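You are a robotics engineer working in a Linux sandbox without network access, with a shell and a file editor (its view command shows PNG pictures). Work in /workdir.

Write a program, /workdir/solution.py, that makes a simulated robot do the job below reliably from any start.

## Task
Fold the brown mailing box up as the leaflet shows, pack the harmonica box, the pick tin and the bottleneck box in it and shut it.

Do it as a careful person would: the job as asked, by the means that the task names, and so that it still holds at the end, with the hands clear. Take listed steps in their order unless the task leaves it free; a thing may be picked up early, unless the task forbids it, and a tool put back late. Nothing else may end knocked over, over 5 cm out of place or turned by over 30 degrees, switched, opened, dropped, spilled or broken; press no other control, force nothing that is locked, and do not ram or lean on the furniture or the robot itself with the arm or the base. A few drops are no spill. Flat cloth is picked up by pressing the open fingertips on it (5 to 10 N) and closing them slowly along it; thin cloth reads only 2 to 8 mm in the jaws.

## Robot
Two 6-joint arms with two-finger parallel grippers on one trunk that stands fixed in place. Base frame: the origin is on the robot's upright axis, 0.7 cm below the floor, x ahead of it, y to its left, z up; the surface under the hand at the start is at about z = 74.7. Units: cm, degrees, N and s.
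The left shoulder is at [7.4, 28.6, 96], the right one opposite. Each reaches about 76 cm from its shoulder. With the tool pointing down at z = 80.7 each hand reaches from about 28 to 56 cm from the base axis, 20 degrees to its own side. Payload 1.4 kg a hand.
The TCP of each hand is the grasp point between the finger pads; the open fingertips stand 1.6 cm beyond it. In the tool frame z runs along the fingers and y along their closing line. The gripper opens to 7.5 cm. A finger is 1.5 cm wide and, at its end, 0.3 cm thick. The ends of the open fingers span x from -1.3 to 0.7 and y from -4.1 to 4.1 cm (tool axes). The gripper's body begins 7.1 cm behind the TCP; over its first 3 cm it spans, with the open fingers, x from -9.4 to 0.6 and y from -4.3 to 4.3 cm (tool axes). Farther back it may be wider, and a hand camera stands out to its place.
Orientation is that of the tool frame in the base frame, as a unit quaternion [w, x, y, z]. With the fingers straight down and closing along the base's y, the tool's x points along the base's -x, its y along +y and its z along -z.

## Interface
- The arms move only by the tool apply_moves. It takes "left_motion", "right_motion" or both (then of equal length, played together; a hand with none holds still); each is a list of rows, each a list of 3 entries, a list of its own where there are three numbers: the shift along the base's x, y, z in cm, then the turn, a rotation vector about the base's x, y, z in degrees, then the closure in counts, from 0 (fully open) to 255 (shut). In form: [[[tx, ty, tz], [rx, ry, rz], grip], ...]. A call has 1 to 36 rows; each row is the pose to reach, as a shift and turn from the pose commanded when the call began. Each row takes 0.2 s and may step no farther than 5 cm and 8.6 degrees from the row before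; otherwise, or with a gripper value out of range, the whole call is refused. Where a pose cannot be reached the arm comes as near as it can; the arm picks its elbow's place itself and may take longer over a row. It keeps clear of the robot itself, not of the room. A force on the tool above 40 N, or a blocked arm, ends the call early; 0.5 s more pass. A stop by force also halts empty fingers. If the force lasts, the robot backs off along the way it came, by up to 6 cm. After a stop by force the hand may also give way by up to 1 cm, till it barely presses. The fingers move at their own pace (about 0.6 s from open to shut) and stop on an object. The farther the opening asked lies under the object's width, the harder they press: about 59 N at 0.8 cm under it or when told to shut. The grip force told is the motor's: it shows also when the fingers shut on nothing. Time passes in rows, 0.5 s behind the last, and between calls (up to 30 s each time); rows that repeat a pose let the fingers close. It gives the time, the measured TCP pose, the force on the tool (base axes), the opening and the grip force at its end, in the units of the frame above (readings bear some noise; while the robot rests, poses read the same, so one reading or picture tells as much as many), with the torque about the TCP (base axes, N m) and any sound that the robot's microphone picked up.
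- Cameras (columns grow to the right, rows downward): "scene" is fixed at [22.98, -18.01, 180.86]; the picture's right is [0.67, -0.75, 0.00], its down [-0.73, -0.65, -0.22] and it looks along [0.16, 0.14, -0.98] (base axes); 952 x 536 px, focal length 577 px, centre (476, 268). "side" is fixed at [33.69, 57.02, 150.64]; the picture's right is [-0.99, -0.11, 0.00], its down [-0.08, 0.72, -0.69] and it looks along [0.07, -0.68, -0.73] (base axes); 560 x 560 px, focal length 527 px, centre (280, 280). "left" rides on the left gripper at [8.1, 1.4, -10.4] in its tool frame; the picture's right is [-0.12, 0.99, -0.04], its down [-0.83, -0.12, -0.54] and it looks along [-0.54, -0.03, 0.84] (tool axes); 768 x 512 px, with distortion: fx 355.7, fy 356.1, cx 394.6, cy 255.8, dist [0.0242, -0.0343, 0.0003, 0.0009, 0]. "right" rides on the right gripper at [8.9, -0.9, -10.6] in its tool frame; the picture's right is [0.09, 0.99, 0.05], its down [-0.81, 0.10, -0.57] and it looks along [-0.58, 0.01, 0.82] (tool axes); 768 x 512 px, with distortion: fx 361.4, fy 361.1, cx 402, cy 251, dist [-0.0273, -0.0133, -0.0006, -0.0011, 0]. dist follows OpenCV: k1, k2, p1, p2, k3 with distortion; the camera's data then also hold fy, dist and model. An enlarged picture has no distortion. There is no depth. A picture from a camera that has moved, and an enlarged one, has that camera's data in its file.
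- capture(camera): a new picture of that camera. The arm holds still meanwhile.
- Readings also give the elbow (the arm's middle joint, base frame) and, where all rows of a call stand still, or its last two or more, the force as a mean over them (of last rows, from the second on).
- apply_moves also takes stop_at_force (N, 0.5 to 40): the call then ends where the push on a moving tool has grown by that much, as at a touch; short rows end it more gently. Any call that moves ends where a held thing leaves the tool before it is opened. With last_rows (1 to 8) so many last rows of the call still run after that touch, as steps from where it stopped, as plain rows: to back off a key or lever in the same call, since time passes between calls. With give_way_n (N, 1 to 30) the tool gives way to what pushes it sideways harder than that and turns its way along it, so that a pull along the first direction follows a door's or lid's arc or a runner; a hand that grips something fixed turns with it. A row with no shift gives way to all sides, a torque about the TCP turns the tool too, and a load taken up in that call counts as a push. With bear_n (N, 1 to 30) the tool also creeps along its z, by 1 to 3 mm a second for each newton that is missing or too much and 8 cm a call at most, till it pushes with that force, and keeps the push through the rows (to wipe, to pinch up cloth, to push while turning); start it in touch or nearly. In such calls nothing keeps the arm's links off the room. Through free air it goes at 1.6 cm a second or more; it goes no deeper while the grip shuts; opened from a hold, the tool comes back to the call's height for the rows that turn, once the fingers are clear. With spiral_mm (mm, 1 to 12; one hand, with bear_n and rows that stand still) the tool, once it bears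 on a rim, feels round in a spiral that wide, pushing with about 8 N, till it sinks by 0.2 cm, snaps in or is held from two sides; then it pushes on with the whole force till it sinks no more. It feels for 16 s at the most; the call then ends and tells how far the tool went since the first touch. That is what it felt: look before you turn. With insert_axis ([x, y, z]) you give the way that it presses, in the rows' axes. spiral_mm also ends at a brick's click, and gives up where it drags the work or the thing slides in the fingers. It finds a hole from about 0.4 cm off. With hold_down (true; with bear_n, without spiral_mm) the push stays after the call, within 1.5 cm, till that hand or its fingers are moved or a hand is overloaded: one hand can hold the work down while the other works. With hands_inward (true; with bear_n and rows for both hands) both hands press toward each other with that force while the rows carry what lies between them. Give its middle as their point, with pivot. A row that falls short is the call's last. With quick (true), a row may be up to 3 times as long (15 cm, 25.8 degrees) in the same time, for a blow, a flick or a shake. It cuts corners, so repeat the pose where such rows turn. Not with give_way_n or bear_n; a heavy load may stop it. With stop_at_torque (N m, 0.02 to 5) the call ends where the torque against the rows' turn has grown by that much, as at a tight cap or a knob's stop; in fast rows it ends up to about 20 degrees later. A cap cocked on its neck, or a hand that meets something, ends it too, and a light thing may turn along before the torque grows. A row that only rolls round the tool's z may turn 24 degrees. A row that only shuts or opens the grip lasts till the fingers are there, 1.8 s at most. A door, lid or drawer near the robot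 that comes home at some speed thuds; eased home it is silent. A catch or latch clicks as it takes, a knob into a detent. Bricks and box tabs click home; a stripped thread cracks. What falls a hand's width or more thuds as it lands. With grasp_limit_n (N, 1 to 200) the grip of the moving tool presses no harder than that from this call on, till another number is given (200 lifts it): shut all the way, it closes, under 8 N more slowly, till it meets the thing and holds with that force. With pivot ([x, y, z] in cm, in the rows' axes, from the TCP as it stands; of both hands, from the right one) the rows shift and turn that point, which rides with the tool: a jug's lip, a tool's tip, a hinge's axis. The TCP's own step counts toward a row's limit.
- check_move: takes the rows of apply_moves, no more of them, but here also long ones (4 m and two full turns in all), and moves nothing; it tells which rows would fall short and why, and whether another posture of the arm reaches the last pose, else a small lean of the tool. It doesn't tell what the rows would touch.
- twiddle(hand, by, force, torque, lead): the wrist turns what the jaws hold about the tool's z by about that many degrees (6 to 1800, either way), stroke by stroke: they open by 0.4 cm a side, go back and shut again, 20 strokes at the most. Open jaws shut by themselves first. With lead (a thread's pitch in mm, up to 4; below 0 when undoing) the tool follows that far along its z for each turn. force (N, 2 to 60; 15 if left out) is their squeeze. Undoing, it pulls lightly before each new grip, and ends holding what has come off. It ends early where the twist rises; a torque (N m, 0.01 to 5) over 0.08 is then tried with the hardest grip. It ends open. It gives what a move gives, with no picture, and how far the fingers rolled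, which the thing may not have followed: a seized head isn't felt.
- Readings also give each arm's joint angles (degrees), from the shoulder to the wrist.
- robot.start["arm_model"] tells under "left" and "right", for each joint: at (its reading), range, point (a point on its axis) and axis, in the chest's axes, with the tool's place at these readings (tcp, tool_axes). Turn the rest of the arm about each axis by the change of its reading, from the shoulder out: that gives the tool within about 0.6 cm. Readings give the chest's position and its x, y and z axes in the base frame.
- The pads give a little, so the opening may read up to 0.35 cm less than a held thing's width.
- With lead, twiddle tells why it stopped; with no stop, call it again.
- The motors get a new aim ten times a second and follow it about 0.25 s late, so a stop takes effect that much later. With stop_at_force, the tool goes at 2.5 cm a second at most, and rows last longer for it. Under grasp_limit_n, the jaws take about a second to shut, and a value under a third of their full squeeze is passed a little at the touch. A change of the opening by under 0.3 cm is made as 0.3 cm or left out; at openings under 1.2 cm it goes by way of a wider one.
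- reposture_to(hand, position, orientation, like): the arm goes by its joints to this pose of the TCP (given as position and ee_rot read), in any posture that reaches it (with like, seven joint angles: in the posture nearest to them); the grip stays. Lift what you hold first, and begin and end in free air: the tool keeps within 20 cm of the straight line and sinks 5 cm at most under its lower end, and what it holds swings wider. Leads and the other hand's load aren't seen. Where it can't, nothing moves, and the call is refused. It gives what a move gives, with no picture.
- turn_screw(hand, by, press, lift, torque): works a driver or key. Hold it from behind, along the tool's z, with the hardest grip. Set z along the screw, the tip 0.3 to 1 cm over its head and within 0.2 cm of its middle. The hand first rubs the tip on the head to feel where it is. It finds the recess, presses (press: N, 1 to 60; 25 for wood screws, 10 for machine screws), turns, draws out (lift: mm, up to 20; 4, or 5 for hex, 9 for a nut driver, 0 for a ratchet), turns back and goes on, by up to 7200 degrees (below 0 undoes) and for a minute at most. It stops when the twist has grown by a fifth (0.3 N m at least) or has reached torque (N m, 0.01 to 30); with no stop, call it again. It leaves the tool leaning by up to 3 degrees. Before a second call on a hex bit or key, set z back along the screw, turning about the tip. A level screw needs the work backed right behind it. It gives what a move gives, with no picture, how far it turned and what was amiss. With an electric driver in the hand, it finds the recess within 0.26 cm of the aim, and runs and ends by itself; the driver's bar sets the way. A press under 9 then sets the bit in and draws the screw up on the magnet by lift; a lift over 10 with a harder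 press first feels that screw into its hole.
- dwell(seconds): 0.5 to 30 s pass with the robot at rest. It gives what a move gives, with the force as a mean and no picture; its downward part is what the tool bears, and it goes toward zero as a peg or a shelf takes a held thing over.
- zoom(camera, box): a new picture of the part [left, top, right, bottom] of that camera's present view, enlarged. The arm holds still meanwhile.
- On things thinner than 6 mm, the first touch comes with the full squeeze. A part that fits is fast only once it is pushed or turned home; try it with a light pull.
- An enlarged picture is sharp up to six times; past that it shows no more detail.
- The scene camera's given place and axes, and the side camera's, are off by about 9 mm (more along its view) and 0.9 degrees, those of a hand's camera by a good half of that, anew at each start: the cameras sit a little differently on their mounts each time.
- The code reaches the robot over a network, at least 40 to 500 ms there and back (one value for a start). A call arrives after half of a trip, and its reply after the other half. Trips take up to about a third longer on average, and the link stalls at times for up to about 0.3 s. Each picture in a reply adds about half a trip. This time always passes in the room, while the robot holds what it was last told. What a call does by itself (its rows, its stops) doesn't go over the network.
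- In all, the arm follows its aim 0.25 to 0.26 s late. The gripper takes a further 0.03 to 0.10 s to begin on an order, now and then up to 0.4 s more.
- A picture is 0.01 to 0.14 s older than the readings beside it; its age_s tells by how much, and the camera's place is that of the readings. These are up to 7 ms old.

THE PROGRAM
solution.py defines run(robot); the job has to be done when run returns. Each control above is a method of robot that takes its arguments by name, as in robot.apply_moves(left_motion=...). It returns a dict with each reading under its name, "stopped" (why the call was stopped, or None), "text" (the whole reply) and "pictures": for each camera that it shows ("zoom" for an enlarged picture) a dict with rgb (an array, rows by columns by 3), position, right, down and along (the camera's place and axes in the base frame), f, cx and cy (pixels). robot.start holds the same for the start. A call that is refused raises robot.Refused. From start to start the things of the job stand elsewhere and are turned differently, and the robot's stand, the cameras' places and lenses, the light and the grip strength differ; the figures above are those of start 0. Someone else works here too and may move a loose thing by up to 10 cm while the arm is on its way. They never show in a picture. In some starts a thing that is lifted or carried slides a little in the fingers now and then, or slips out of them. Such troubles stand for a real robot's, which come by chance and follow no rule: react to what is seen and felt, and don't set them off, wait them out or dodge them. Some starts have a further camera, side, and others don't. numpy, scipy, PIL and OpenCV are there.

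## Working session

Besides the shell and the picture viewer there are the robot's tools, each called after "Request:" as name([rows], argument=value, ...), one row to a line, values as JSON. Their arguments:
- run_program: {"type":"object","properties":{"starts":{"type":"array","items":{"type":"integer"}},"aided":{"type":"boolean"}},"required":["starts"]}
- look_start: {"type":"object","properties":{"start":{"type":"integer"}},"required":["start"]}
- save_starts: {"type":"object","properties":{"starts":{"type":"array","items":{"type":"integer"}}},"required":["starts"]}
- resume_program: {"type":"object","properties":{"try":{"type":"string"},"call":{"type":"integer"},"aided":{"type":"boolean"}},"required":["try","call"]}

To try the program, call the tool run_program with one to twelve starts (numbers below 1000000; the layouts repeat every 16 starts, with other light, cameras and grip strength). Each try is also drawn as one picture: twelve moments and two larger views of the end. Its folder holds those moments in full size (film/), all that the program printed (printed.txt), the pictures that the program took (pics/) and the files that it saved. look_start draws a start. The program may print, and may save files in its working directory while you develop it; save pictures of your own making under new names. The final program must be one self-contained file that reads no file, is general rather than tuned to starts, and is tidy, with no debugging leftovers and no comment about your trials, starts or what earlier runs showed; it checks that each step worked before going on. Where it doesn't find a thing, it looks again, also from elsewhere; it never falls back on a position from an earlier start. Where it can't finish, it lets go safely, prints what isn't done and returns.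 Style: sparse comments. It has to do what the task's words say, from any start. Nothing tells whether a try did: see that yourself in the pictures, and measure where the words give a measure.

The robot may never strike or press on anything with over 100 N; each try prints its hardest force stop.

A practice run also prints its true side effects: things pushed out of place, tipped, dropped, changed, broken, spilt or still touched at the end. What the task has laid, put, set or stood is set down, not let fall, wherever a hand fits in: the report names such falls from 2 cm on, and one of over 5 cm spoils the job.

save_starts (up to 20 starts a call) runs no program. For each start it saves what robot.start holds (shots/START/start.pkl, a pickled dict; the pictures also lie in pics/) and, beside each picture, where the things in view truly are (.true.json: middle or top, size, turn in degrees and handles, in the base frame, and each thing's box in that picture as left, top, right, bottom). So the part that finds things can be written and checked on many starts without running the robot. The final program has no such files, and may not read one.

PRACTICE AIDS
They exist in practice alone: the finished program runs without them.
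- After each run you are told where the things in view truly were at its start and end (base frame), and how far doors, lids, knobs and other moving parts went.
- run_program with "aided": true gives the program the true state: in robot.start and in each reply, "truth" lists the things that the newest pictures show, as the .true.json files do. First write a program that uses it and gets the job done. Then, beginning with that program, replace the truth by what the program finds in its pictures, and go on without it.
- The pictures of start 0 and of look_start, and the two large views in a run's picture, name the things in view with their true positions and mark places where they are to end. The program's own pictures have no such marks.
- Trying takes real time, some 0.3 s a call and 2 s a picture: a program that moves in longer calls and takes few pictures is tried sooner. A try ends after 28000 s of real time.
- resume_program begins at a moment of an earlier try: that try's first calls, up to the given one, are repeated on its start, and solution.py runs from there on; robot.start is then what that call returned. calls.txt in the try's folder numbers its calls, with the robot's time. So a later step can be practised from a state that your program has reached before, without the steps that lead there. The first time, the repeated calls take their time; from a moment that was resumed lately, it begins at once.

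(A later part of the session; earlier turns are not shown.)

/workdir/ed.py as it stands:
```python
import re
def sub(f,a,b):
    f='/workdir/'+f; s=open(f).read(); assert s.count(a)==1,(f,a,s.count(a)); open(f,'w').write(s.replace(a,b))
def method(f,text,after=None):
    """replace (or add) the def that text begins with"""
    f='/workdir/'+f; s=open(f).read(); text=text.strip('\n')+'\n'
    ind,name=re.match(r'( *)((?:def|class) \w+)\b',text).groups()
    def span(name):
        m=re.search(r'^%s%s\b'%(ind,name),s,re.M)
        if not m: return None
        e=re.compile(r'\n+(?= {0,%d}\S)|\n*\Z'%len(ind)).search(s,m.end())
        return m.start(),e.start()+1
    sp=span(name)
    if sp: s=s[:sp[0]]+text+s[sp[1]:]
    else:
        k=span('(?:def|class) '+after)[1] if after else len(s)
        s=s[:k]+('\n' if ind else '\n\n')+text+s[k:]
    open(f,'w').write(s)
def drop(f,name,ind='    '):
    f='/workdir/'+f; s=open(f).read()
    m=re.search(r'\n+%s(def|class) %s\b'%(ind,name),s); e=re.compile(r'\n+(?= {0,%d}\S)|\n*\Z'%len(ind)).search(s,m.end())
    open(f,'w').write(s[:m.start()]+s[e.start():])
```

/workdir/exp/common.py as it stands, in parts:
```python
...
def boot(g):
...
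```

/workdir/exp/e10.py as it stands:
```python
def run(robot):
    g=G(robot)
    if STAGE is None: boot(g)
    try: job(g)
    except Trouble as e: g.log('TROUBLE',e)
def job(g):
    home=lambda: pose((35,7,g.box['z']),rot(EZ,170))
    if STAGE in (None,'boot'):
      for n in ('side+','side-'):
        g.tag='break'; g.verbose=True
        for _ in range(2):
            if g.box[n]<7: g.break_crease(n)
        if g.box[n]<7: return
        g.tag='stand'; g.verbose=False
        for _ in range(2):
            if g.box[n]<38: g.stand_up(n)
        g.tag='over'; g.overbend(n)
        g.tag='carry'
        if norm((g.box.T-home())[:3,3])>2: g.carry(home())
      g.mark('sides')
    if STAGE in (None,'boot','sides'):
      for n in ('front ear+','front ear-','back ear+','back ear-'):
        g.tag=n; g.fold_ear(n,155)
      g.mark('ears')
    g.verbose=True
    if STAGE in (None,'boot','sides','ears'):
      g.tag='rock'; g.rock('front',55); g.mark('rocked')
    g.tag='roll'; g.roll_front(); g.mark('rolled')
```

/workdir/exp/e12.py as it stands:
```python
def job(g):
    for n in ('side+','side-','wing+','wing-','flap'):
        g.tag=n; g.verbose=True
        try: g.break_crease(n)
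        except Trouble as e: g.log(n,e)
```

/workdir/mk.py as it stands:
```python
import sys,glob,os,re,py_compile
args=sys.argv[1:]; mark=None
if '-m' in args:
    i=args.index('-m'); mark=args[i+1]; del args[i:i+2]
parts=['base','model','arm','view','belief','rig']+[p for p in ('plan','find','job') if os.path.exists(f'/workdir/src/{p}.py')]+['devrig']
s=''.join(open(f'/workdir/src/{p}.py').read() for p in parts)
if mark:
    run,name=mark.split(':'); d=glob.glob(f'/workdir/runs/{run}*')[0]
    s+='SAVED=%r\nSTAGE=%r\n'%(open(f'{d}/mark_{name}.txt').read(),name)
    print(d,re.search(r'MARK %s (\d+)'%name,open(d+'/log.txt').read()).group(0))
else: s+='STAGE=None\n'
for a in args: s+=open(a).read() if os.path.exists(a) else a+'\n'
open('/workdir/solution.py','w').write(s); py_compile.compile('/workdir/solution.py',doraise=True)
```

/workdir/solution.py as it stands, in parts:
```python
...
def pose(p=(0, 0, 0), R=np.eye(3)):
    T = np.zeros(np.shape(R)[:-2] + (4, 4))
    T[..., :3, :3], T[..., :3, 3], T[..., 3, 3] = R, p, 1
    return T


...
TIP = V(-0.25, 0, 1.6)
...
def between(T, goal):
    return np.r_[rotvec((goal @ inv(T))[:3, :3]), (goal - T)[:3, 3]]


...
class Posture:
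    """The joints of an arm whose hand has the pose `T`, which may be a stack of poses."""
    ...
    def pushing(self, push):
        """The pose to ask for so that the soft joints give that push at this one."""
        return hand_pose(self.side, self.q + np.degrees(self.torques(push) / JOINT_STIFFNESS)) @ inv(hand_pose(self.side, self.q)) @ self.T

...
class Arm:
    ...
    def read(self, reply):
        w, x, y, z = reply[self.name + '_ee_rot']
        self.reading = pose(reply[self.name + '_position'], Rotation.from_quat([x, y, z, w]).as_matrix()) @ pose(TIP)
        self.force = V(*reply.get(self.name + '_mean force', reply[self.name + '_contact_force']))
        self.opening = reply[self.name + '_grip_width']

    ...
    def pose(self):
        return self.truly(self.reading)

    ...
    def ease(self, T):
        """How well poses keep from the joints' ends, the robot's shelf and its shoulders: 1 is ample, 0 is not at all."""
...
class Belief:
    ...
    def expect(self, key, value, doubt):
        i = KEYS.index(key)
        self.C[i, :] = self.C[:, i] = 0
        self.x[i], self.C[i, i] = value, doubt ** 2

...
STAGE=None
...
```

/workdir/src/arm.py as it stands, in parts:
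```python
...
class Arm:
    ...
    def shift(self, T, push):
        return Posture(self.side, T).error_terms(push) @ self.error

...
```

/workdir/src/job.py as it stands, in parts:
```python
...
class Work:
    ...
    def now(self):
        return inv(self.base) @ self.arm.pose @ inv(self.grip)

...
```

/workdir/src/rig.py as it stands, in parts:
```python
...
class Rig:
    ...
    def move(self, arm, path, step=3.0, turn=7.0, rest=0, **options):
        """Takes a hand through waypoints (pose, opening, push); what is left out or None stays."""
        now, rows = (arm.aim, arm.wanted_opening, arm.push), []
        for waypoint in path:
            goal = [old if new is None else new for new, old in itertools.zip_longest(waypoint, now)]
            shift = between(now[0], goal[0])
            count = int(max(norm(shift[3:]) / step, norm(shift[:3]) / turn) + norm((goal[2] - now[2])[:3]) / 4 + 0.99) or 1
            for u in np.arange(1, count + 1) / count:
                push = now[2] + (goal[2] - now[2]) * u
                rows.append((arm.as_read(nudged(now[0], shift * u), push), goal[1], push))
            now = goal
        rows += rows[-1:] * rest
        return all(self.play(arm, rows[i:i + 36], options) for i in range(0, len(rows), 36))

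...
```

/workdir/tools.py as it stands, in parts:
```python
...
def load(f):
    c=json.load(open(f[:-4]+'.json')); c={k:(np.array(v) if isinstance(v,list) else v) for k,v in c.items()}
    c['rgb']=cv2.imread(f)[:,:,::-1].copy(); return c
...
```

Request:
run_program(starts=[13,4], aided=true)

```text
start 13: the program crashed; ended at 0 s after 0 calls; force stops 0; side effects: none; picture: runs/033_start13/film.png
truly, at the start (base frame, cm): brown mailing box middle [41.3, 11.0, 74.8], turned 160.0 degrees; harmonica box middle [72.6, -12.1, 76.9], turned 165.0 degrees; brown mailing box inside top [41.2, 10.8, 75.0], turned 160.0 degrees; pick tin middle [74.0, -19.9, 76.6], turned -129.0 degrees; bottleneck box middle [74.0, -28.2, 77.1], turned -24.0 degrees; brown mailing box right side middle [30.8, 14.9, 74.8], turned to -0.0 degrees (shut 90.0, open 0.0); brown mailing box right back ear middle [26.7, 4.0, 74.8], turned to 0.0 degrees (shut 90.0, open 0.0); brown mailing box back wall middle [37.2, 0.0, 74.8], turned to -0.0 degrees (shut 90.0, open 0.0); brown mailing box right front ear middle [34.9, 25.9, 74.8], turned to -0.0 degrees (shut 90.0, open 0.0); brown mailing box right lid wing middle [23.6, -7.3, 74.8], turned to 0.0 degrees (shut 90.0, open 0.0); brown mailing box front wall middle [45.4, 22.0, 74.8], turned to -0.0 degrees (shut 90.0, open 0.0); brown mailing box lid middle [33.3, -10.5, 74.8], turned to -0.0 degrees (shut 90.0, open 0.0); teal band t-shirt middle [44.1, -51.4, 77.9], its own corners (two of the hem, then the upper outer ends) [[36.2, -52.2, 74.8], [43.4, -51.0, 74.8], [49.5, -61.0, 74.8], [38.2, -44.0, 74.8]], the middle of its top edge [52.6, -53.2, 75.2], 20% lying open; brown mailing box left side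 middle [51.8, 7.1, 74.8], turned to -0.0 degrees (shut 90.0, open 0.0); brown mailing box left back ear middle [47.7, -3.9, 74.8], turned to 0.0 degrees (shut 90.0, open 0.0); brown mailing box wall top middle [46.4, 24.7, 74.8], turned to -0.0 degrees (shut 90.0, open 0.0)
truly, at the end (base frame, cm): brown mailing box middle [41.3, 11.0, 74.8], turned 160.0 degrees; harmonica box middle [72.6, -12.1, 76.9], turned 165.0 degrees; brown mailing box inside top [41.2, 10.8, 75.0], turned 160.0 degrees; pick tin middle [74.0, -19.9, 76.6], turned -129.0 degrees; bottleneck box middle [74.0, -28.2, 77.1], turned -24.0 degrees; brown mailing box right side middle [30.8, 14.9, 74.8], turned to -0.0 degrees (shut 90.0, open 0.0); brown mailing box right back ear middle [26.7, 4.0, 74.8], turned to 0.0 degrees (shut 90.0, open 0.0); brown mailing box back wall middle [37.2, 0.0, 74.8], turned to -0.0 degrees (shut 90.0, open 0.0); brown mailing box right front ear middle [34.9, 25.9, 74.8], turned to -0.0 degrees (shut 90.0, open 0.0); brown mailing box right lid wing middle [23.6, -7.3, 74.8], turned to 0.0 degrees (shut 90.0, open 0.0); brown mailing box front wall middle [45.4, 22.0, 74.8], turned to -0.0 degrees (shut 90.0, open 0.0); brown mailing box lid middle [33.3, -10.5, 74.8], turned to -0.0 degrees (shut 90.0, open 0.0); teal band t-shirt middle [44.1, -51.4, 77.9], its own corners (two of the hem, then the upper outer ends) [[36.2, -52.2, 74.8], [43.4, -51.0, 74.8], [49.5, -61.0, 74.8], [38.2, -44.0, 74.8]], the middle of its top edge [52.6, -53.2, 75.2], 20% lying open; brown mailing box left side middle [51.8, 7.1, 74.8], turned to -0.0 degrees (shut 90.0, open 0.0); brown mailing box left back ear middle [47.7, -3.9, 74.8], turned to 0.0 degrees (shut 90.0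, open 0.0); brown mailing box wall top middle [46.4, 24.7, 74.8], turned to -0.0 degrees (shut 90.0, open 0.0)
truly, parts that move: brown mailing box right side turns from 90 (shut) to 0 (open) degrees: -0 at the start, -0 to -0 on the way, -0 at the end; brown mailing box right back ear turns from 90 (shut) to 0 (open) degrees: 0 at the start, 0 to 0 on the way, 0 at the end; brown mailing box back wall turns from 90 (shut) to 0 (open) degrees: -0 at the start, -0 to -0 on the way, -0 at the end; brown mailing box right front ear turns from 90 (shut) to 0 (open) degrees: -0 at the start, -0 to -0 on the way, -0 at the end; brown mailing box right lid wing turns from 90 (shut) to 0 (open) degrees: 0 at the start, 0 to 0 on the way, 0 at the end; brown mailing box front wall turns from 90 (shut) to 0 (open) degrees: -0 at the start, -0 to -0 on the way, -0 at the end; brown mailing box lid turns from 90 (shut) to 0 (open) degrees: -0 at the start, -0 to -0 on the way, -0 at the end; brown mailing box left side turns from 90 (shut) to 0 (open) degrees: -0 at the start, -0 to -0 on the way, -0 at the end
Traceback (most recent call last):
KeyError: 'run'

start 4: the program crashed; ended at 0 s after 0 calls; force stops 0; side effects: none; picture: runs/033_start4/film.png
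truly, at the start (base frame, cm): brown mailing box middle [43.3, 5.6, 73.6], turned -5.0 degrees; harmonica box middle [54.2, -22.6, 75.6], turned -37.0 degrees; brown mailing box inside top [43.3, 5.8, 73.8], turned -5.0 degrees; pick tin middle [53.0, -32.1, 75.4], turned 121.0 degrees; bottleneck box middle [48.2, -37.4, 75.8], turned 154.0 degrees; brown mailing box left side middle [32.1, 6.5, 73.6], turned to 0.0 degrees (shut 90.0, open 0.0); brown mailing box left front ear middle [31.1, -5.2, 73.6], turned to -0.0 degrees (shut 90.0, open 0.0); brown mailing box front wall middle [42.3, -6.1, 73.6], turned to -0.0 degrees (shut 90.0, open 0.0); brown mailing box left back ear middle [33.1, 18.2, 73.6], turned to 0.0 degrees (shut 90.0, open 0.0); brown mailing box wall top middle [42.1, -8.9, 73.6], turned to -0.0 degrees (shut 90.0, open 0.0); brown mailing box inner wall middle [41.8, -11.8, 73.6], turned to -0.0 degrees (shut 90.0, open 0.0); brown mailing box back wall middle [44.2, 17.3, 73.6], turned to -0.0 degrees (shut 90.0, open 0.0); brown mailing box right side middle [54.4, 4.7, 73.6], turned to 0.0 degrees (shut 90.0, open 0.0); brown mailing box right front ear middle [53.5, -7.0, 73.6], turned to -0.0 degrees (shut 90.0, open 0.0); brown mailing box left lid wing middle [35.0, 29.6, 73.6], turned to 0.0 degrees (shut 90.0, open 0.0); order board middle [53.0, -30.1, 73.9], turned -13.0 degrees
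truly, at the end (base frame, cm): brown mailing box middle [43.3, 5.6, 73.6], turned -5.0 degrees; harmonica box middle [54.2, -22.6, 75.6], turned -37.0 degrees; brown mailing box inside top [43.3, 5.8, 73.8], turned -5.0 degrees; pick tin middle [53.0, -32.1, 75.4], turned 121.0 degrees; bottleneck box middle [48.2, -37.4, 75.8], turned 154.0 degrees; brown mailing box left side middle [32.1, 6.5, 73.6], turned to 0.0 degrees (shut 90.0, open 0.0); brown mailing box left front ear middle [31.1, -5.2, 73.6], turned to -0.0 degrees (shut 90.0, open 0.0); brown mailing box front wall middle [42.3, -6.1, 73.6], turned to -0.0 degrees (shut 90.0, open 0.0); brown mailing box left back ear middle [33.1, 18.2, 73.6], turned to 0.0 degrees (shut 90.0, open 0.0); brown mailing box wall top middle [42.1, -8.9, 73.6], turned to -0.0 degrees (shut 90.0, open 0.0); brown mailing box inner wall middle [41.8, -11.8, 73.6], turned to -0.0 degrees (shut 90.0, open 0.0); brown mailing box back wall middle [44.2, 17.3, 73.6], turned to -0.0 degrees (shut 90.0, open 0.0); brown mailing box right side middle [54.4, 4.7, 73.6], turned to 0.0 degrees (shut 90.0, open 0.0); brown mailing box right front ear middle [53.5, -7.0, 73.6], turned to -0.0 degrees (shut 90.0, open 0.0); brown mailing box left lid wing middle [35.0, 29.6, 73.6], turned to 0.0 degrees (shut 90.0, open 0.0); order board middle [53.0, -30.1, 73.9], turned -13.0 degrees
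truly, parts that move: brown mailing box left side turns from 90 (shut) to 0 (open) degrees: 0 at the start, 0 to 0 on the way, 0 at the end; brown mailing box left front ear turns from 90 (shut) to 0 (open) degrees: -0 at the start, -0 to -0 on the way, -0 at the end; brown mailing box front wall turns from 90 (shut) to 0 (open) degrees: -0 at the start, -0 to -0 on the way, -0 at the end; brown mailing box left back ear turns from 90 (shut) to 0 (open) degrees: 0 at the start, 0 to 0 on the way, 0 at the end; brown mailing box wall top turns from 90 (shut) to 0 (open) degrees: -0 at the start, -0 to -0 on the way, -0 at the end; brown mailing box inner wall turns from 90 (shut) to 0 (open) degrees: -0 at the start, -0 to -0 on the way, -0 at the end; brown mailing box back wall turns from 90 (shut) to 0 (open) degrees: -0 at the start, -0 to -0 on the way, -0 at the end; brown mailing box right side turns from 90 (shut) to 0 (open) degrees: 0 at the start, 0 to 0 on the way, 0 at the end
Traceback (most recent call last):
KeyError: 'run'
```

```bash
cd /workdir && ./lg 033_start13; ./lg 033_start4
```

```text
runs/033_start13
runs/033_start4sed: can't read runs/033_start13/log.txt: No such file or directory
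sed: can't read runs/033_start4/log.txt: No such file or directory
```

```bash
cd /workdir && python3 - <<'E'
s=open('exp/e10.py').read(); i=s.index('def job')
open('exp/common.py','a').write(s[:i]); open('exp/e10.py','w').write(s[i:])
E
cat > dry.py <<'E'
"""Kinematic dry run of solution.py's job() on a layout: no pictures, strokes do what is expected."""
import sys,os,pickle,json,glob,types
os.makedirs('/workdir/tmp/dry',exist_ok=True); os.chdir('/workdir/tmp/dry')
exec(compile(open('/workdir/solution.py').read(),'/workdir/solution.py','exec'))
class Fake:
    Refused=Exception
    def __init__(s,k):
        s.start=pickle.load(open(f'/workdir/shots/{k}/start.pkl','rb'))
        s.start['truth']=[t for f in glob.glob(f'/workdir/shots/{k}/**/*.true.json',recursive=True) for t in json.load(open(f))['things']]
class Dry(G):
    rows=0
    def log(s,*a): print(*a)
    def call(s,*a,**k): return {'text':'','stopped':None}
    def play(s,arm,rows,options):
        prev=arm.sent
        for T,_,push in rows:
            P=Posture(arm.side,T).pushing(push); d=between(prev@pose(-TIP),P@pose(-TIP)); prev=P; Dry.rows+=1
            if norm(d[3:])>5 or norm(d[:3])>8.6: print('  LONG ROW',s.tag,d)
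            if arm.ease(P)<-0.3: print('  TIGHT',s.tag,'%.2f'%arm.ease(P),Posture(arm.side,P).q.round()); break
        arm.wanted,arm.wanted_opening,arm.push=rows[-1]; arm.reading=arm.wanted; arm.sent=Posture(arm.side,arm.wanted).pushing(arm.push); arm.opening=max(arm.wanted_opening,0.3); Dry.rows+=4
        return True
    def look(s,*a,**k): return types.SimpleNamespace(good=True)
    def snap(s,*a,**k): pass
    def state(s,*a): pass
    def mark(s,name): print('MARK',name,'t=%.0f'%(Dry.rows*.2))
    def sight_fingers(s,a): return True
    def adopt(s,*a,**k): pass
    def review(s,arm,expected,*a,**k):
        for n,v in expected.items(): s.belief.expect(n,v,1)
for k in sys.argv[1:]:
    print('==',k); g=Dry(Fake(int(k)))
    if STAGE is None: boot(g)
    try: job(g)
    except Trouble as e: print('TROUBLE',g.tag,e)
E
python3 mk.py exp/common.py exp/e12.py && ./py dry.py 13 4
```

```text
== 13
MARK boot t=32
  choose 1.00 left x0 t0  0.0s
  choose 0.00 None  0.0s
side- no hand reaches
  choose 0.52 right x-6 t0  0.0s
  choose 1.00 right x0 t0  0.0s
  choose 1.00 right x2 t0  0.0s
== 4
MARK boot t=121
  choose 0.00 None  0.0s
side+ no hand reaches
  choose 1.00 left x-6 t0  0.0s
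  choose 0.00 None  0.0s
wing+ no hand reaches
  choose 1.00 left x0 t0  0.0s
  choose 1.00 left x0 t0  0.0s
  LONG ROW flap [ 9.23 -0.51 -0.28 -0.13  0.61  0.71]
```

```bash
cd /workdir && python3 - <<'E'
from ed import *
sub('src/rig.py',"""            count = int(max(norm(shift[3:]) / step, norm(shift[:3]) / turn) + norm((goal[2] - now[2])[:3]) / 4 + 0.99) or 1
""","""            asked = between(*(Posture(arm.side, T).pushing(push) for T, _, push in (now, goal)))
            count = int(max(norm(shift[3:]) / step, norm(shift[:3]) / turn, norm(asked[3:]) / 4.4, norm(asked[:3]) / 8,
                            norm((goal[2] - now[2])[:3]) / 4, 0.1) + 0.99)
""")
E
python3 mk.py exp/common.py exp/e12.py && ./py dry.py 10 7 14 6
```

```text
== 10
MARK boot t=30
  choose 0.95 left x-6 t0  0.0s
  choose 0.44 left x0 t0  0.0s
  choose 0.05 right x-6 t15  0.0s
  choose 1.00 right x0 t0  0.0s
  choose 0.96 right x2 t0  0.0s
== 7
MARK boot t=130
  choose 0.58 left x-6 t0  0.0s
  choose 1.00 left x0 t0  0.0s
  choose 0.00 None  0.0s
wing+ no hand reaches
  choose 1.00 right x0 t0  0.0s
  choose 1.00 right x2 t0  0.0s
== 14
MARK boot t=219
  choose 0.98 left x0 t0  0.0s
  choose 1.00 right x-4 t15  0.0s
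  choose 0.00 None  0.0s
wing+ no hand reaches
  choose 1.00 right x2 t0  0.0s
  choose 0.06 right x6 t-15  0.0s
== 6
MARK boot t=308
  choose 1.00 left x0 t0  0.0s
  choose 0.82 right x-6 t15  0.0s
  choose 0.18 right x-6 t7  0.0s
  choose 1.00 right x0 t0  0.0s
  choose 1.00 right x6 t-7  0.0s
```

Request:
run_program(starts=[7], aided=true)

```text
start 7: the program ran to its end; ended at 127 s after 74 calls; force stops 0; side effects: none; picture: runs/034_start7/film.png
truly, at the start (base frame, cm): brown mailing box middle [36.7, 19.4, 73.7], turned 170.0 degrees; harmonica box middle [66.9, 11.5, 75.8], turned 157.0 degrees; brown mailing box inside top [36.7, 19.2, 73.9], turned 170.0 degrees; pick tin middle [66.4, 4.9, 75.6], turned 166.0 degrees; bottleneck box middle [61.2, -2.2, 76.0], turned 83.0 degrees; teal band t-shirt middle [32.4, -41.2, 76.7], its own corners (two of the hem, then the upper outer ends) [[24.5, -41.4, 73.7], [31.7, -40.8, 73.7], [37.0, -51.3, 73.7], [27.2, -33.4, 73.7]], the middle of its top edge [40.7, -43.8, 74.1], 20% lying open; brown mailing box right side middle [25.6, 21.2, 73.7], turned to 0.0 degrees (shut 90.0, open 0.0); brown mailing box front wall middle [38.7, 30.9, 73.7], turned to -0.0 degrees (shut 90.0, open 0.0); brown mailing box right front ear middle [27.6, 32.8, 73.7], turned to -0.0 degrees (shut 90.0, open 0.0); brown mailing box wall top middle [39.1, 33.8, 73.7], turned to -0.0 degrees (shut 90.0, open 0.0); brown mailing box inner wall middle [39.6, 36.6, 73.7], turned to 0.0 degrees (shut 90.0, open 0.0); brown mailing box back wall middle [34.7, 7.8, 73.7], turned to -0.0 degrees (shut 90.0, open 0.0); brown mailing box right back ear middle [23.7, 9.7, 73.7], turned to 0.0 degrees (shut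 90.0, open 0.0); brown mailing box left side middle [47.8, 17.5, 73.7], turned to 0.0 degrees (shut 90.0, open 0.0); brown mailing box left front ear middle [49.7, 29.1, 73.7], turned to -0.0 degrees (shut 90.0, open 0.0); brown mailing box left back ear middle [45.8, 6.0, 73.7], turned to 0.0 degrees (shut 90.0, open 0.0)
truly, at the end (base frame, cm): brown mailing box middle [37.4, 17.3, 73.7], turned 168.0 degrees; harmonica box middle [66.9, 11.5, 75.8], turned 157.0 degrees; brown mailing box inside top [37.4, 17.1, 73.9], turned 168.0 degrees; pick tin middle [66.4, 4.9, 75.6], turned 166.0 degrees; bottleneck box middle [61.2, -2.2, 76.0], turned 83.0 degrees; brown mailing box lid flap middle [30.5, -15.6, 73.8], turned to 2.4 degrees (shut 90.0, open 0.0); brown mailing box lid middle [32.7, -5.1, 73.7], turned to -0.0 degrees (shut 90.0, open 0.0); brown mailing box left lid wing middle [42.6, -7.5, 73.7], turned to 0.1 degrees (shut 90.0, open 0.0); brown mailing box right lid wing middle [22.7, -3.4, 73.7], turned to 0.1 degrees (shut 90.0, open 0.0); brown mailing box back wall middle [35.0, 5.8, 73.7], turned to 0.0 degrees (shut 90.0, open 0.0); brown mailing box left back ear middle [46.0, 3.6, 73.8], turned to 0.0 degrees (shut 90.0, open 0.0); brown mailing box right back ear middle [24.0, 8.2, 73.7], turned to 0.1 degrees (shut 90.0, open 0.0); teal band t-shirt middle [32.4, -41.2, 76.7], its own corners (two of the hem, then the upper outer ends) [[24.5, -41.4, 73.7], [31.7, -40.8, 73.7], [37.0, -51.3, 73.7], [27.2, -33.4, 73.7]], the middle of its top edge [40.7, -43.8, 74.1], 20% lying open; brown mailing box left side middle [48.4, 15.0, 73.8], turned to 1.1 degrees (shut 90.0, open 0.0); brown mailing box right side middle [26.4, 19.6, 73.7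], turned to 0.0 degrees (shut 90.0, open 0.0); order board middle [63.9, 5.5, 74.0], turned -27.0 degrees
truly, parts that move: brown mailing box right side turns from 90 (shut) to 0 (open) degrees: 0 at the start, -0.1 to 0 on the way, 0 at the end; brown mailing box front wall turns from 90 (shut) to 0 (open) degrees: -0 at the start, -0 to -0 on the way, 0 at the end; brown mailing box right front ear turns from 90 (shut) to 0 (open) degrees: -0 at the start, -0 to 0.3 on the way, 0.3 at the end; brown mailing box wall top turns from 90 (shut) to 0 (open) degrees: -0 at the start, -0 to -0 on the way, 0 at the end; brown mailing box inner wall turns from 90 (shut) to 0 (open) degrees: 0 at the start, 0 to 0 on the way, 0 at the end; brown mailing box back wall turns from 90 (shut) to 0 (open) degrees: -0 at the start, -0 to -0 on the way, 0 at the end; brown mailing box right back ear turns from 90 (shut) to 0 (open) degrees: 0 at the start, 0 to 0.2 on the way, 0.1 at the end; brown mailing box left side turns from 90 (shut) to 0 (open) degrees: 0 at the start, 0 to 1.3 on the way, 1.1 at the end
```

```bash
cd /workdir && ./lg
```

```text
runs/034_start7
MARK boot 25
  choose 0.57 left x-6 t0  0.0s
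[30] side+ :   | L[8.6 -5.9 0.9] F[3 1 1] w7.5
[31] side+ :   | L[8.4 -5.5 0.3] F[3 -6 14] w7.5
[32] side+ :   | L[6.0 -5.3 1.2] F[8 -1 20] w5.5
[33] side+ :   | L[8.4 -5.7 2.0] F[2 0 2] w7.5
[34] side+ :   | L[7.9 -5.8 3.4] F[1 1 -0] w7.5
[35] side+ s sup 0.50: box 38.8 18.1 167 (+0.1 +0.6 +0.0 -0) S+=0(7) | L[10.5 -5.6 3.4] F[1 1 -0] w7.5
[37] side+ R sup: box 38.8 18.1 167 (+0.1 +0.5 +0.0 +0)  | L[10.6 -5.7 3.6] F[1 1 -0] w7.5
  choose 1.00 left x0 t0  0.0s
[42] side- :   | L[-10.0 0.3 0.5] F[1 -0 2] w7.5
[43] side- :   | L[-9.9 0.7 -0.0] F[-3 -4 18] w7.5
[44] side- :  S-=1 | L[-7.2 1.3 1.0] F[-5 -4 23] w5.5
[45] side- :  S-=1 | L[-10.2 0.1 2.5] F[2 -0 2] w7.5
[46] side- :  S-=1 | L[-9.1 0.0 3.3] F[-4 -0 -3] w7.5
[47] side- s sup 0.10 BAD: box 36.6 17.9 167 (+2.3 +0.6 +0.0 +0) S-=1(12) | L[-9.1 0.0 3.3] F[-4 -0 -3] w7.5
[48] side- s sup 0.21 BAD: box 36.6 17.9 167 (+2.3 +0.6 +0.0 +0) S-=1(12) | L[-9.1 0.0 3.3] F[-4 -0 -3] w7.5
[49] side- l sup 0.07 BAD: box 36.6 17.9 167 (+2.3 +0.6 +0.0 +0) S-=1(12) | L[-9.1 0.0 3.3] F[-4 -0 -3] w7.5
[49] side- R sup: box 36.6 17.9 167 (+2.3 +0.6 +0.0 +0) S-=1(12) | L[-9.1 0.0 3.3] F[-4 -0 -3] w7.5
  ADOPT ['x', 'side-']
  choose 0.00 None  0.0s
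wing+ no hand reaches
  choose 1.00 right x0 t0  0.0s
[51] wing- :  S-=1 | R[-9.9 24.2 2.9] F[2 2 0] w7.4
[55] wing- :  S-=1 | R[-9.1 24.5 0.3] F[-7 -5 1] w7.4
[56] wing- :  S-=1 | R[-9.1 24.8 -0.1] F[-7 -7 17] w7.4
[57] wing- :  S-=1 | R[-9.1 28.1 1.9] F[0 -6 10] w5.5
[58] wing- :  S-=1 | R[-9.5 25.9 1.9] F[1 3 1] w7.5
[59] wing- :  S-=1 | R[-8.9 24.6 3.5] F[0 2 -1] w7.5
[60] wing- s sup 0.42: box 37.2 15.9 167 (+0.1 +0.8 +0.0 +0) S-=1 W-=0(14) | R[-7.8 23.6 3.5] F[0 2 -1] w7.5
[62] wing- R sup: box 37.2 15.9 167 (+0.0 +0.6 +0.0 -0) S-=1 W-=0(13) | R[-7.9 23.2 3.5] F[0 2 -1] w7.5
  ADOPT ['wing-']
  choose 1.00 right x4 t0  0.0s
[64] flap r sup 0.44: box 37.2 15.9 167 (+0.1 +0.6 +0.0 +0) S-=1 | R[-3.8 33.4 2.8] F[3 2 1] w7.5
[67] flap :  S-=1 | R[-4.0 31.8 0.4] F[2 4 3] w7.5
[68] flap :  S-=1 | R[-3.9 31.6 -0.0] F[2 2 16] w7.5
[69] flap :  S-=1 FL=2 | R[-4.2 31.5 1.3] F[6 3 19] w5.4
[70] flap :  S-=1 FL=2 | R[-4.0 32.1 1.8] F[-3 -3 -0] w7.5
[71] flap :  S-=1 FL=2 | R[-3.9 31.4 3.1] F[1 3 -2] w7.5
[74] flap R sup: box 37.4 17.3 168 (-0.0 +0.0 +0.0 +0) S-=1 FL=2 | R[-3.4 32.3 3.1] F[1 3 -2] w7.5
```

```bash
cd /workdir && for r in 011 012 013; do ./lg $r | cut -c1-150 | head -32; done 2>/dev/null | grep -v "sup" | head -90
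```

```text
runs/011_start4
   !! [27] None ['left hand out of reach, approached as far as the arm can: row 15 (row 15: the arm would meet the other arm; short by 1.2 cm and 1.0 
[31] down snap:   | L[2.6 1.1 12.4] F[-0 1 -0] | R[-13.7 1.0 0.9] F[-3 -6 4]
[33] touch snap:   | L[2.6 1.1 12.4] F[-0 0 0] | R[-12.2 1.3 0.9] F[-1 -2 1]
[35] push snap:   | L[-1.2 3.2 6.7] F[1 -0 0] | R[-9.8 1.4 1.5] F[-1 -3 1]
[37] fz 0.0 snap:   | L[-1.2 3.2 6.7] F[1 -0 0] | R[-9.6 1.5 1.6] F[-0 1 -1]
[39] fz 1.0 snap:   | L[-1.2 3.2 6.7] F[1 -0 0] | R[-9.4 1.6 1.9] F[0 3 -2]
[41] fz 2.0 snap:   | L[-1.2 3.2 6.7] F[1 -0 0] | R[-9.2 1.6 2.1] F[-0 -1 -1]
[43] fz 3.0 snap:   | L[-1.2 3.2 6.7] F[1 -0 0] | R[-8.9 2.0 2.6] F[1 4 -1]
[45] fz 4.0 snap:   | L[-1.2 3.2 6.7] F[1 -0 1] | R[-8.8 2.1 2.9] F[1 3 -1]
[47] a 10 snap:   | L[-1.2 3.2 6.7] F[1 0 0] | R[-9.8 1.7 2.7] F[2 4 -1]
[49] a 20 snap:   | L[-1.2 3.2 6.7] F[1 -0 1] | R[-9.7 1.6 3.4] F[0 1 -2]
[51] a 30 snap:   | L[-1.2 3.2 6.7] F[1 -0 0] | R[-9.4 1.8 4.3] F[-0 0 -2]
[53] rel snap:   | L[-1.2 3.2 6.7] F[1 -0 0] | R[-13.7 1.4 3.2] F[1 3 -1]
[55] rel10 snap:   | L[-1.2 3.2 6.7] F[1 -0 0] | R[-13.7 1.4 3.2] F[0 1 -1]
MARK one 56
runs/012_start4
[31] down snap:   | L[3.1 0.2 -0.1] F[-2 0 15] | R[-13.9 -0.1 0.9] F[-3 -5 3]
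[33] touch snap:   | L[3.1 0.2 -0.1] F[-2 1 16] | R[-12.5 0.0 0.9] F[-2 -5 2]
[35] push snap:   | L[2.7 -0.0 -0.2] F[0 1 19] | R[-12.2 -0.1 0.9] F[-6 2 2]
[37] fz 0.0 snap:   | L[2.7 -0.0 -0.2] F[2 0 19] | R[-12.2 -0.1 0.9] F[-7 -4 2]
[39] fz 1.0 snap:   | L[2.7 -0.0 -0.2] F[2 0 19] | R[-12.2 -0.1 1.0] F[-7 -5 -0]
[41] fz 2.0 snap:   | L[2.7 -0.0 -0.2] F[1 1 19] | R[-12.2 -0.1 1.0] F[-6 -0 0]
[43] fz 3.0 snap:   | L[2.7 -0.0 -0.2] F[2 0 19] | R[-12.2 -0.1 1.1] F[-6 0 -2]
[45] fz 4.0 snap:  S-=1 | L[2.7 -0.0 -0.2] F[1 -0 18] | R[-12.1 -0.1 1.1] F[-7 -3 -1]
[47] a 10 snap:  S-=1 | L[2.7 -0.0 -0.2] F[2 1 20] | R[-10.4 0.4 2.5] F[-1 1 -1]
[49] a 20 snap:  S-=1 | L[2.7 -0.0 -0.2] F[1 1 20] | R[-10.1 0.6 3.3] F[-0 -0 -2]
[51] a 30 snap:  S-=1 | L[2.7 -0.0 -0.2] F[1 0 20] | R[-9.6 0.7 4.2] F[-0 1 -2]
[53] rel snap:  S-=1 | L[2.7 -0.0 -0.2] F[2 0 20] | R[-13.6 0.2 3.4] F[1 5 -2]
[55] rel10 snap:  S-=1 | L[2.7 -0.0 -0.2] F[1 0 20] | R[-13.6 0.2 3.4] F[1 2 -1]
MARK one 56
runs/013_start4
[31] touch snap:   | L[2.9 0.2 -0.0] F[-2 0 16] | R[-12.5 0.2 1.1] F[-2 -3 1]
[33] push snap:   | L[2.3 0.0 -0.4] F[3 1 22] | R[-12.0 -0.1 1.2] F[-15 -5 6]
[35] fz 3.0 snap:   | L[2.3 0.0 -0.4] F[4 1 23] | R[-11.8 -0.1 1.3] F[-15 -4 2]
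[37] fz 4.0 snap:   | L[2.3 0.0 -0.4] F[3 1 23] | R[-5.0 1.1 4.2] F[1 2 -1]
[39] fz 5.0 snap:   | L[2.3 0.0 -0.4] F[3 1 22] | R[-4.8 1.2 4.6] F[0 1 -1]
[41] fz 6.0 snap:   | L[2.3 0.0 -0.4] F[3 1 22] | R[-4.7 1.4 4.9] F[0 -2 -1]
   !! [42] None ['right hand out of reach, approached as far as the arm can: row 1 (row 1: the arm would meet the other arm; short by 0.3 cm and 1.0 d
[43] fz 7.0 snap:   | L[2.3 0.0 -0.4] F[3 2 22] | R[-4.5 1.6 5.1] F[1 3 -1]
   !! [44] None ['right hand out of reach, approached as far as the arm can: row 1 (row 1: the arm would meet the other arm; short by 1.7 cm and 3.0 d
[45] fz 8.0 snap:   | L[2.3 0.0 -0.4] F[3 0 22] | R[-4.5 1.6 5.1] F[1 3 -1]
[47] a 10 snap:   | L[2.3 0.0 -0.4] F[3 1 22] | R[-8.2 0.5 4.9] F[1 1 0]
[49] a 20 snap:   | L[2.3 0.0 -0.4] F[3 1 22] | R[-8.1 0.5 5.3] F[0 1 -2]
[51] a 30 snap:   | L[2.3 0.0 -0.4] F[3 1 23] | R[-9.2 0.7 5.1] F[0 -0 -1]
[53] a 45 snap:   | L[2.3 0.0 -0.4] F[3 1 23] | R[-9.0 0.5 5.1] F[-0 1 -1]
[55] a 60 snap:   | L[2.3 0.0 -0.4] F[3 1 23] | R[-8.0 0.3 5.5] F[-0 -0 -2]
[57] a 80 snap:   | L[2.3 0.0 -0.4] F[3 1 23] | R[-6.2 0.2 6.0] F[-1 -2 -1]
[59] rel snap:   | L[2.3 -0.0 -0.4] F[3 1 23] | R[-13.5 0.3 4.0] F[0 0 0]
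[61] rel10 snap:   | L[2.3 -0.0 -0.4] F[3 1 23] | R[-13.5 0.3 4.0] F[0 1 -0]
MARK one 62
```

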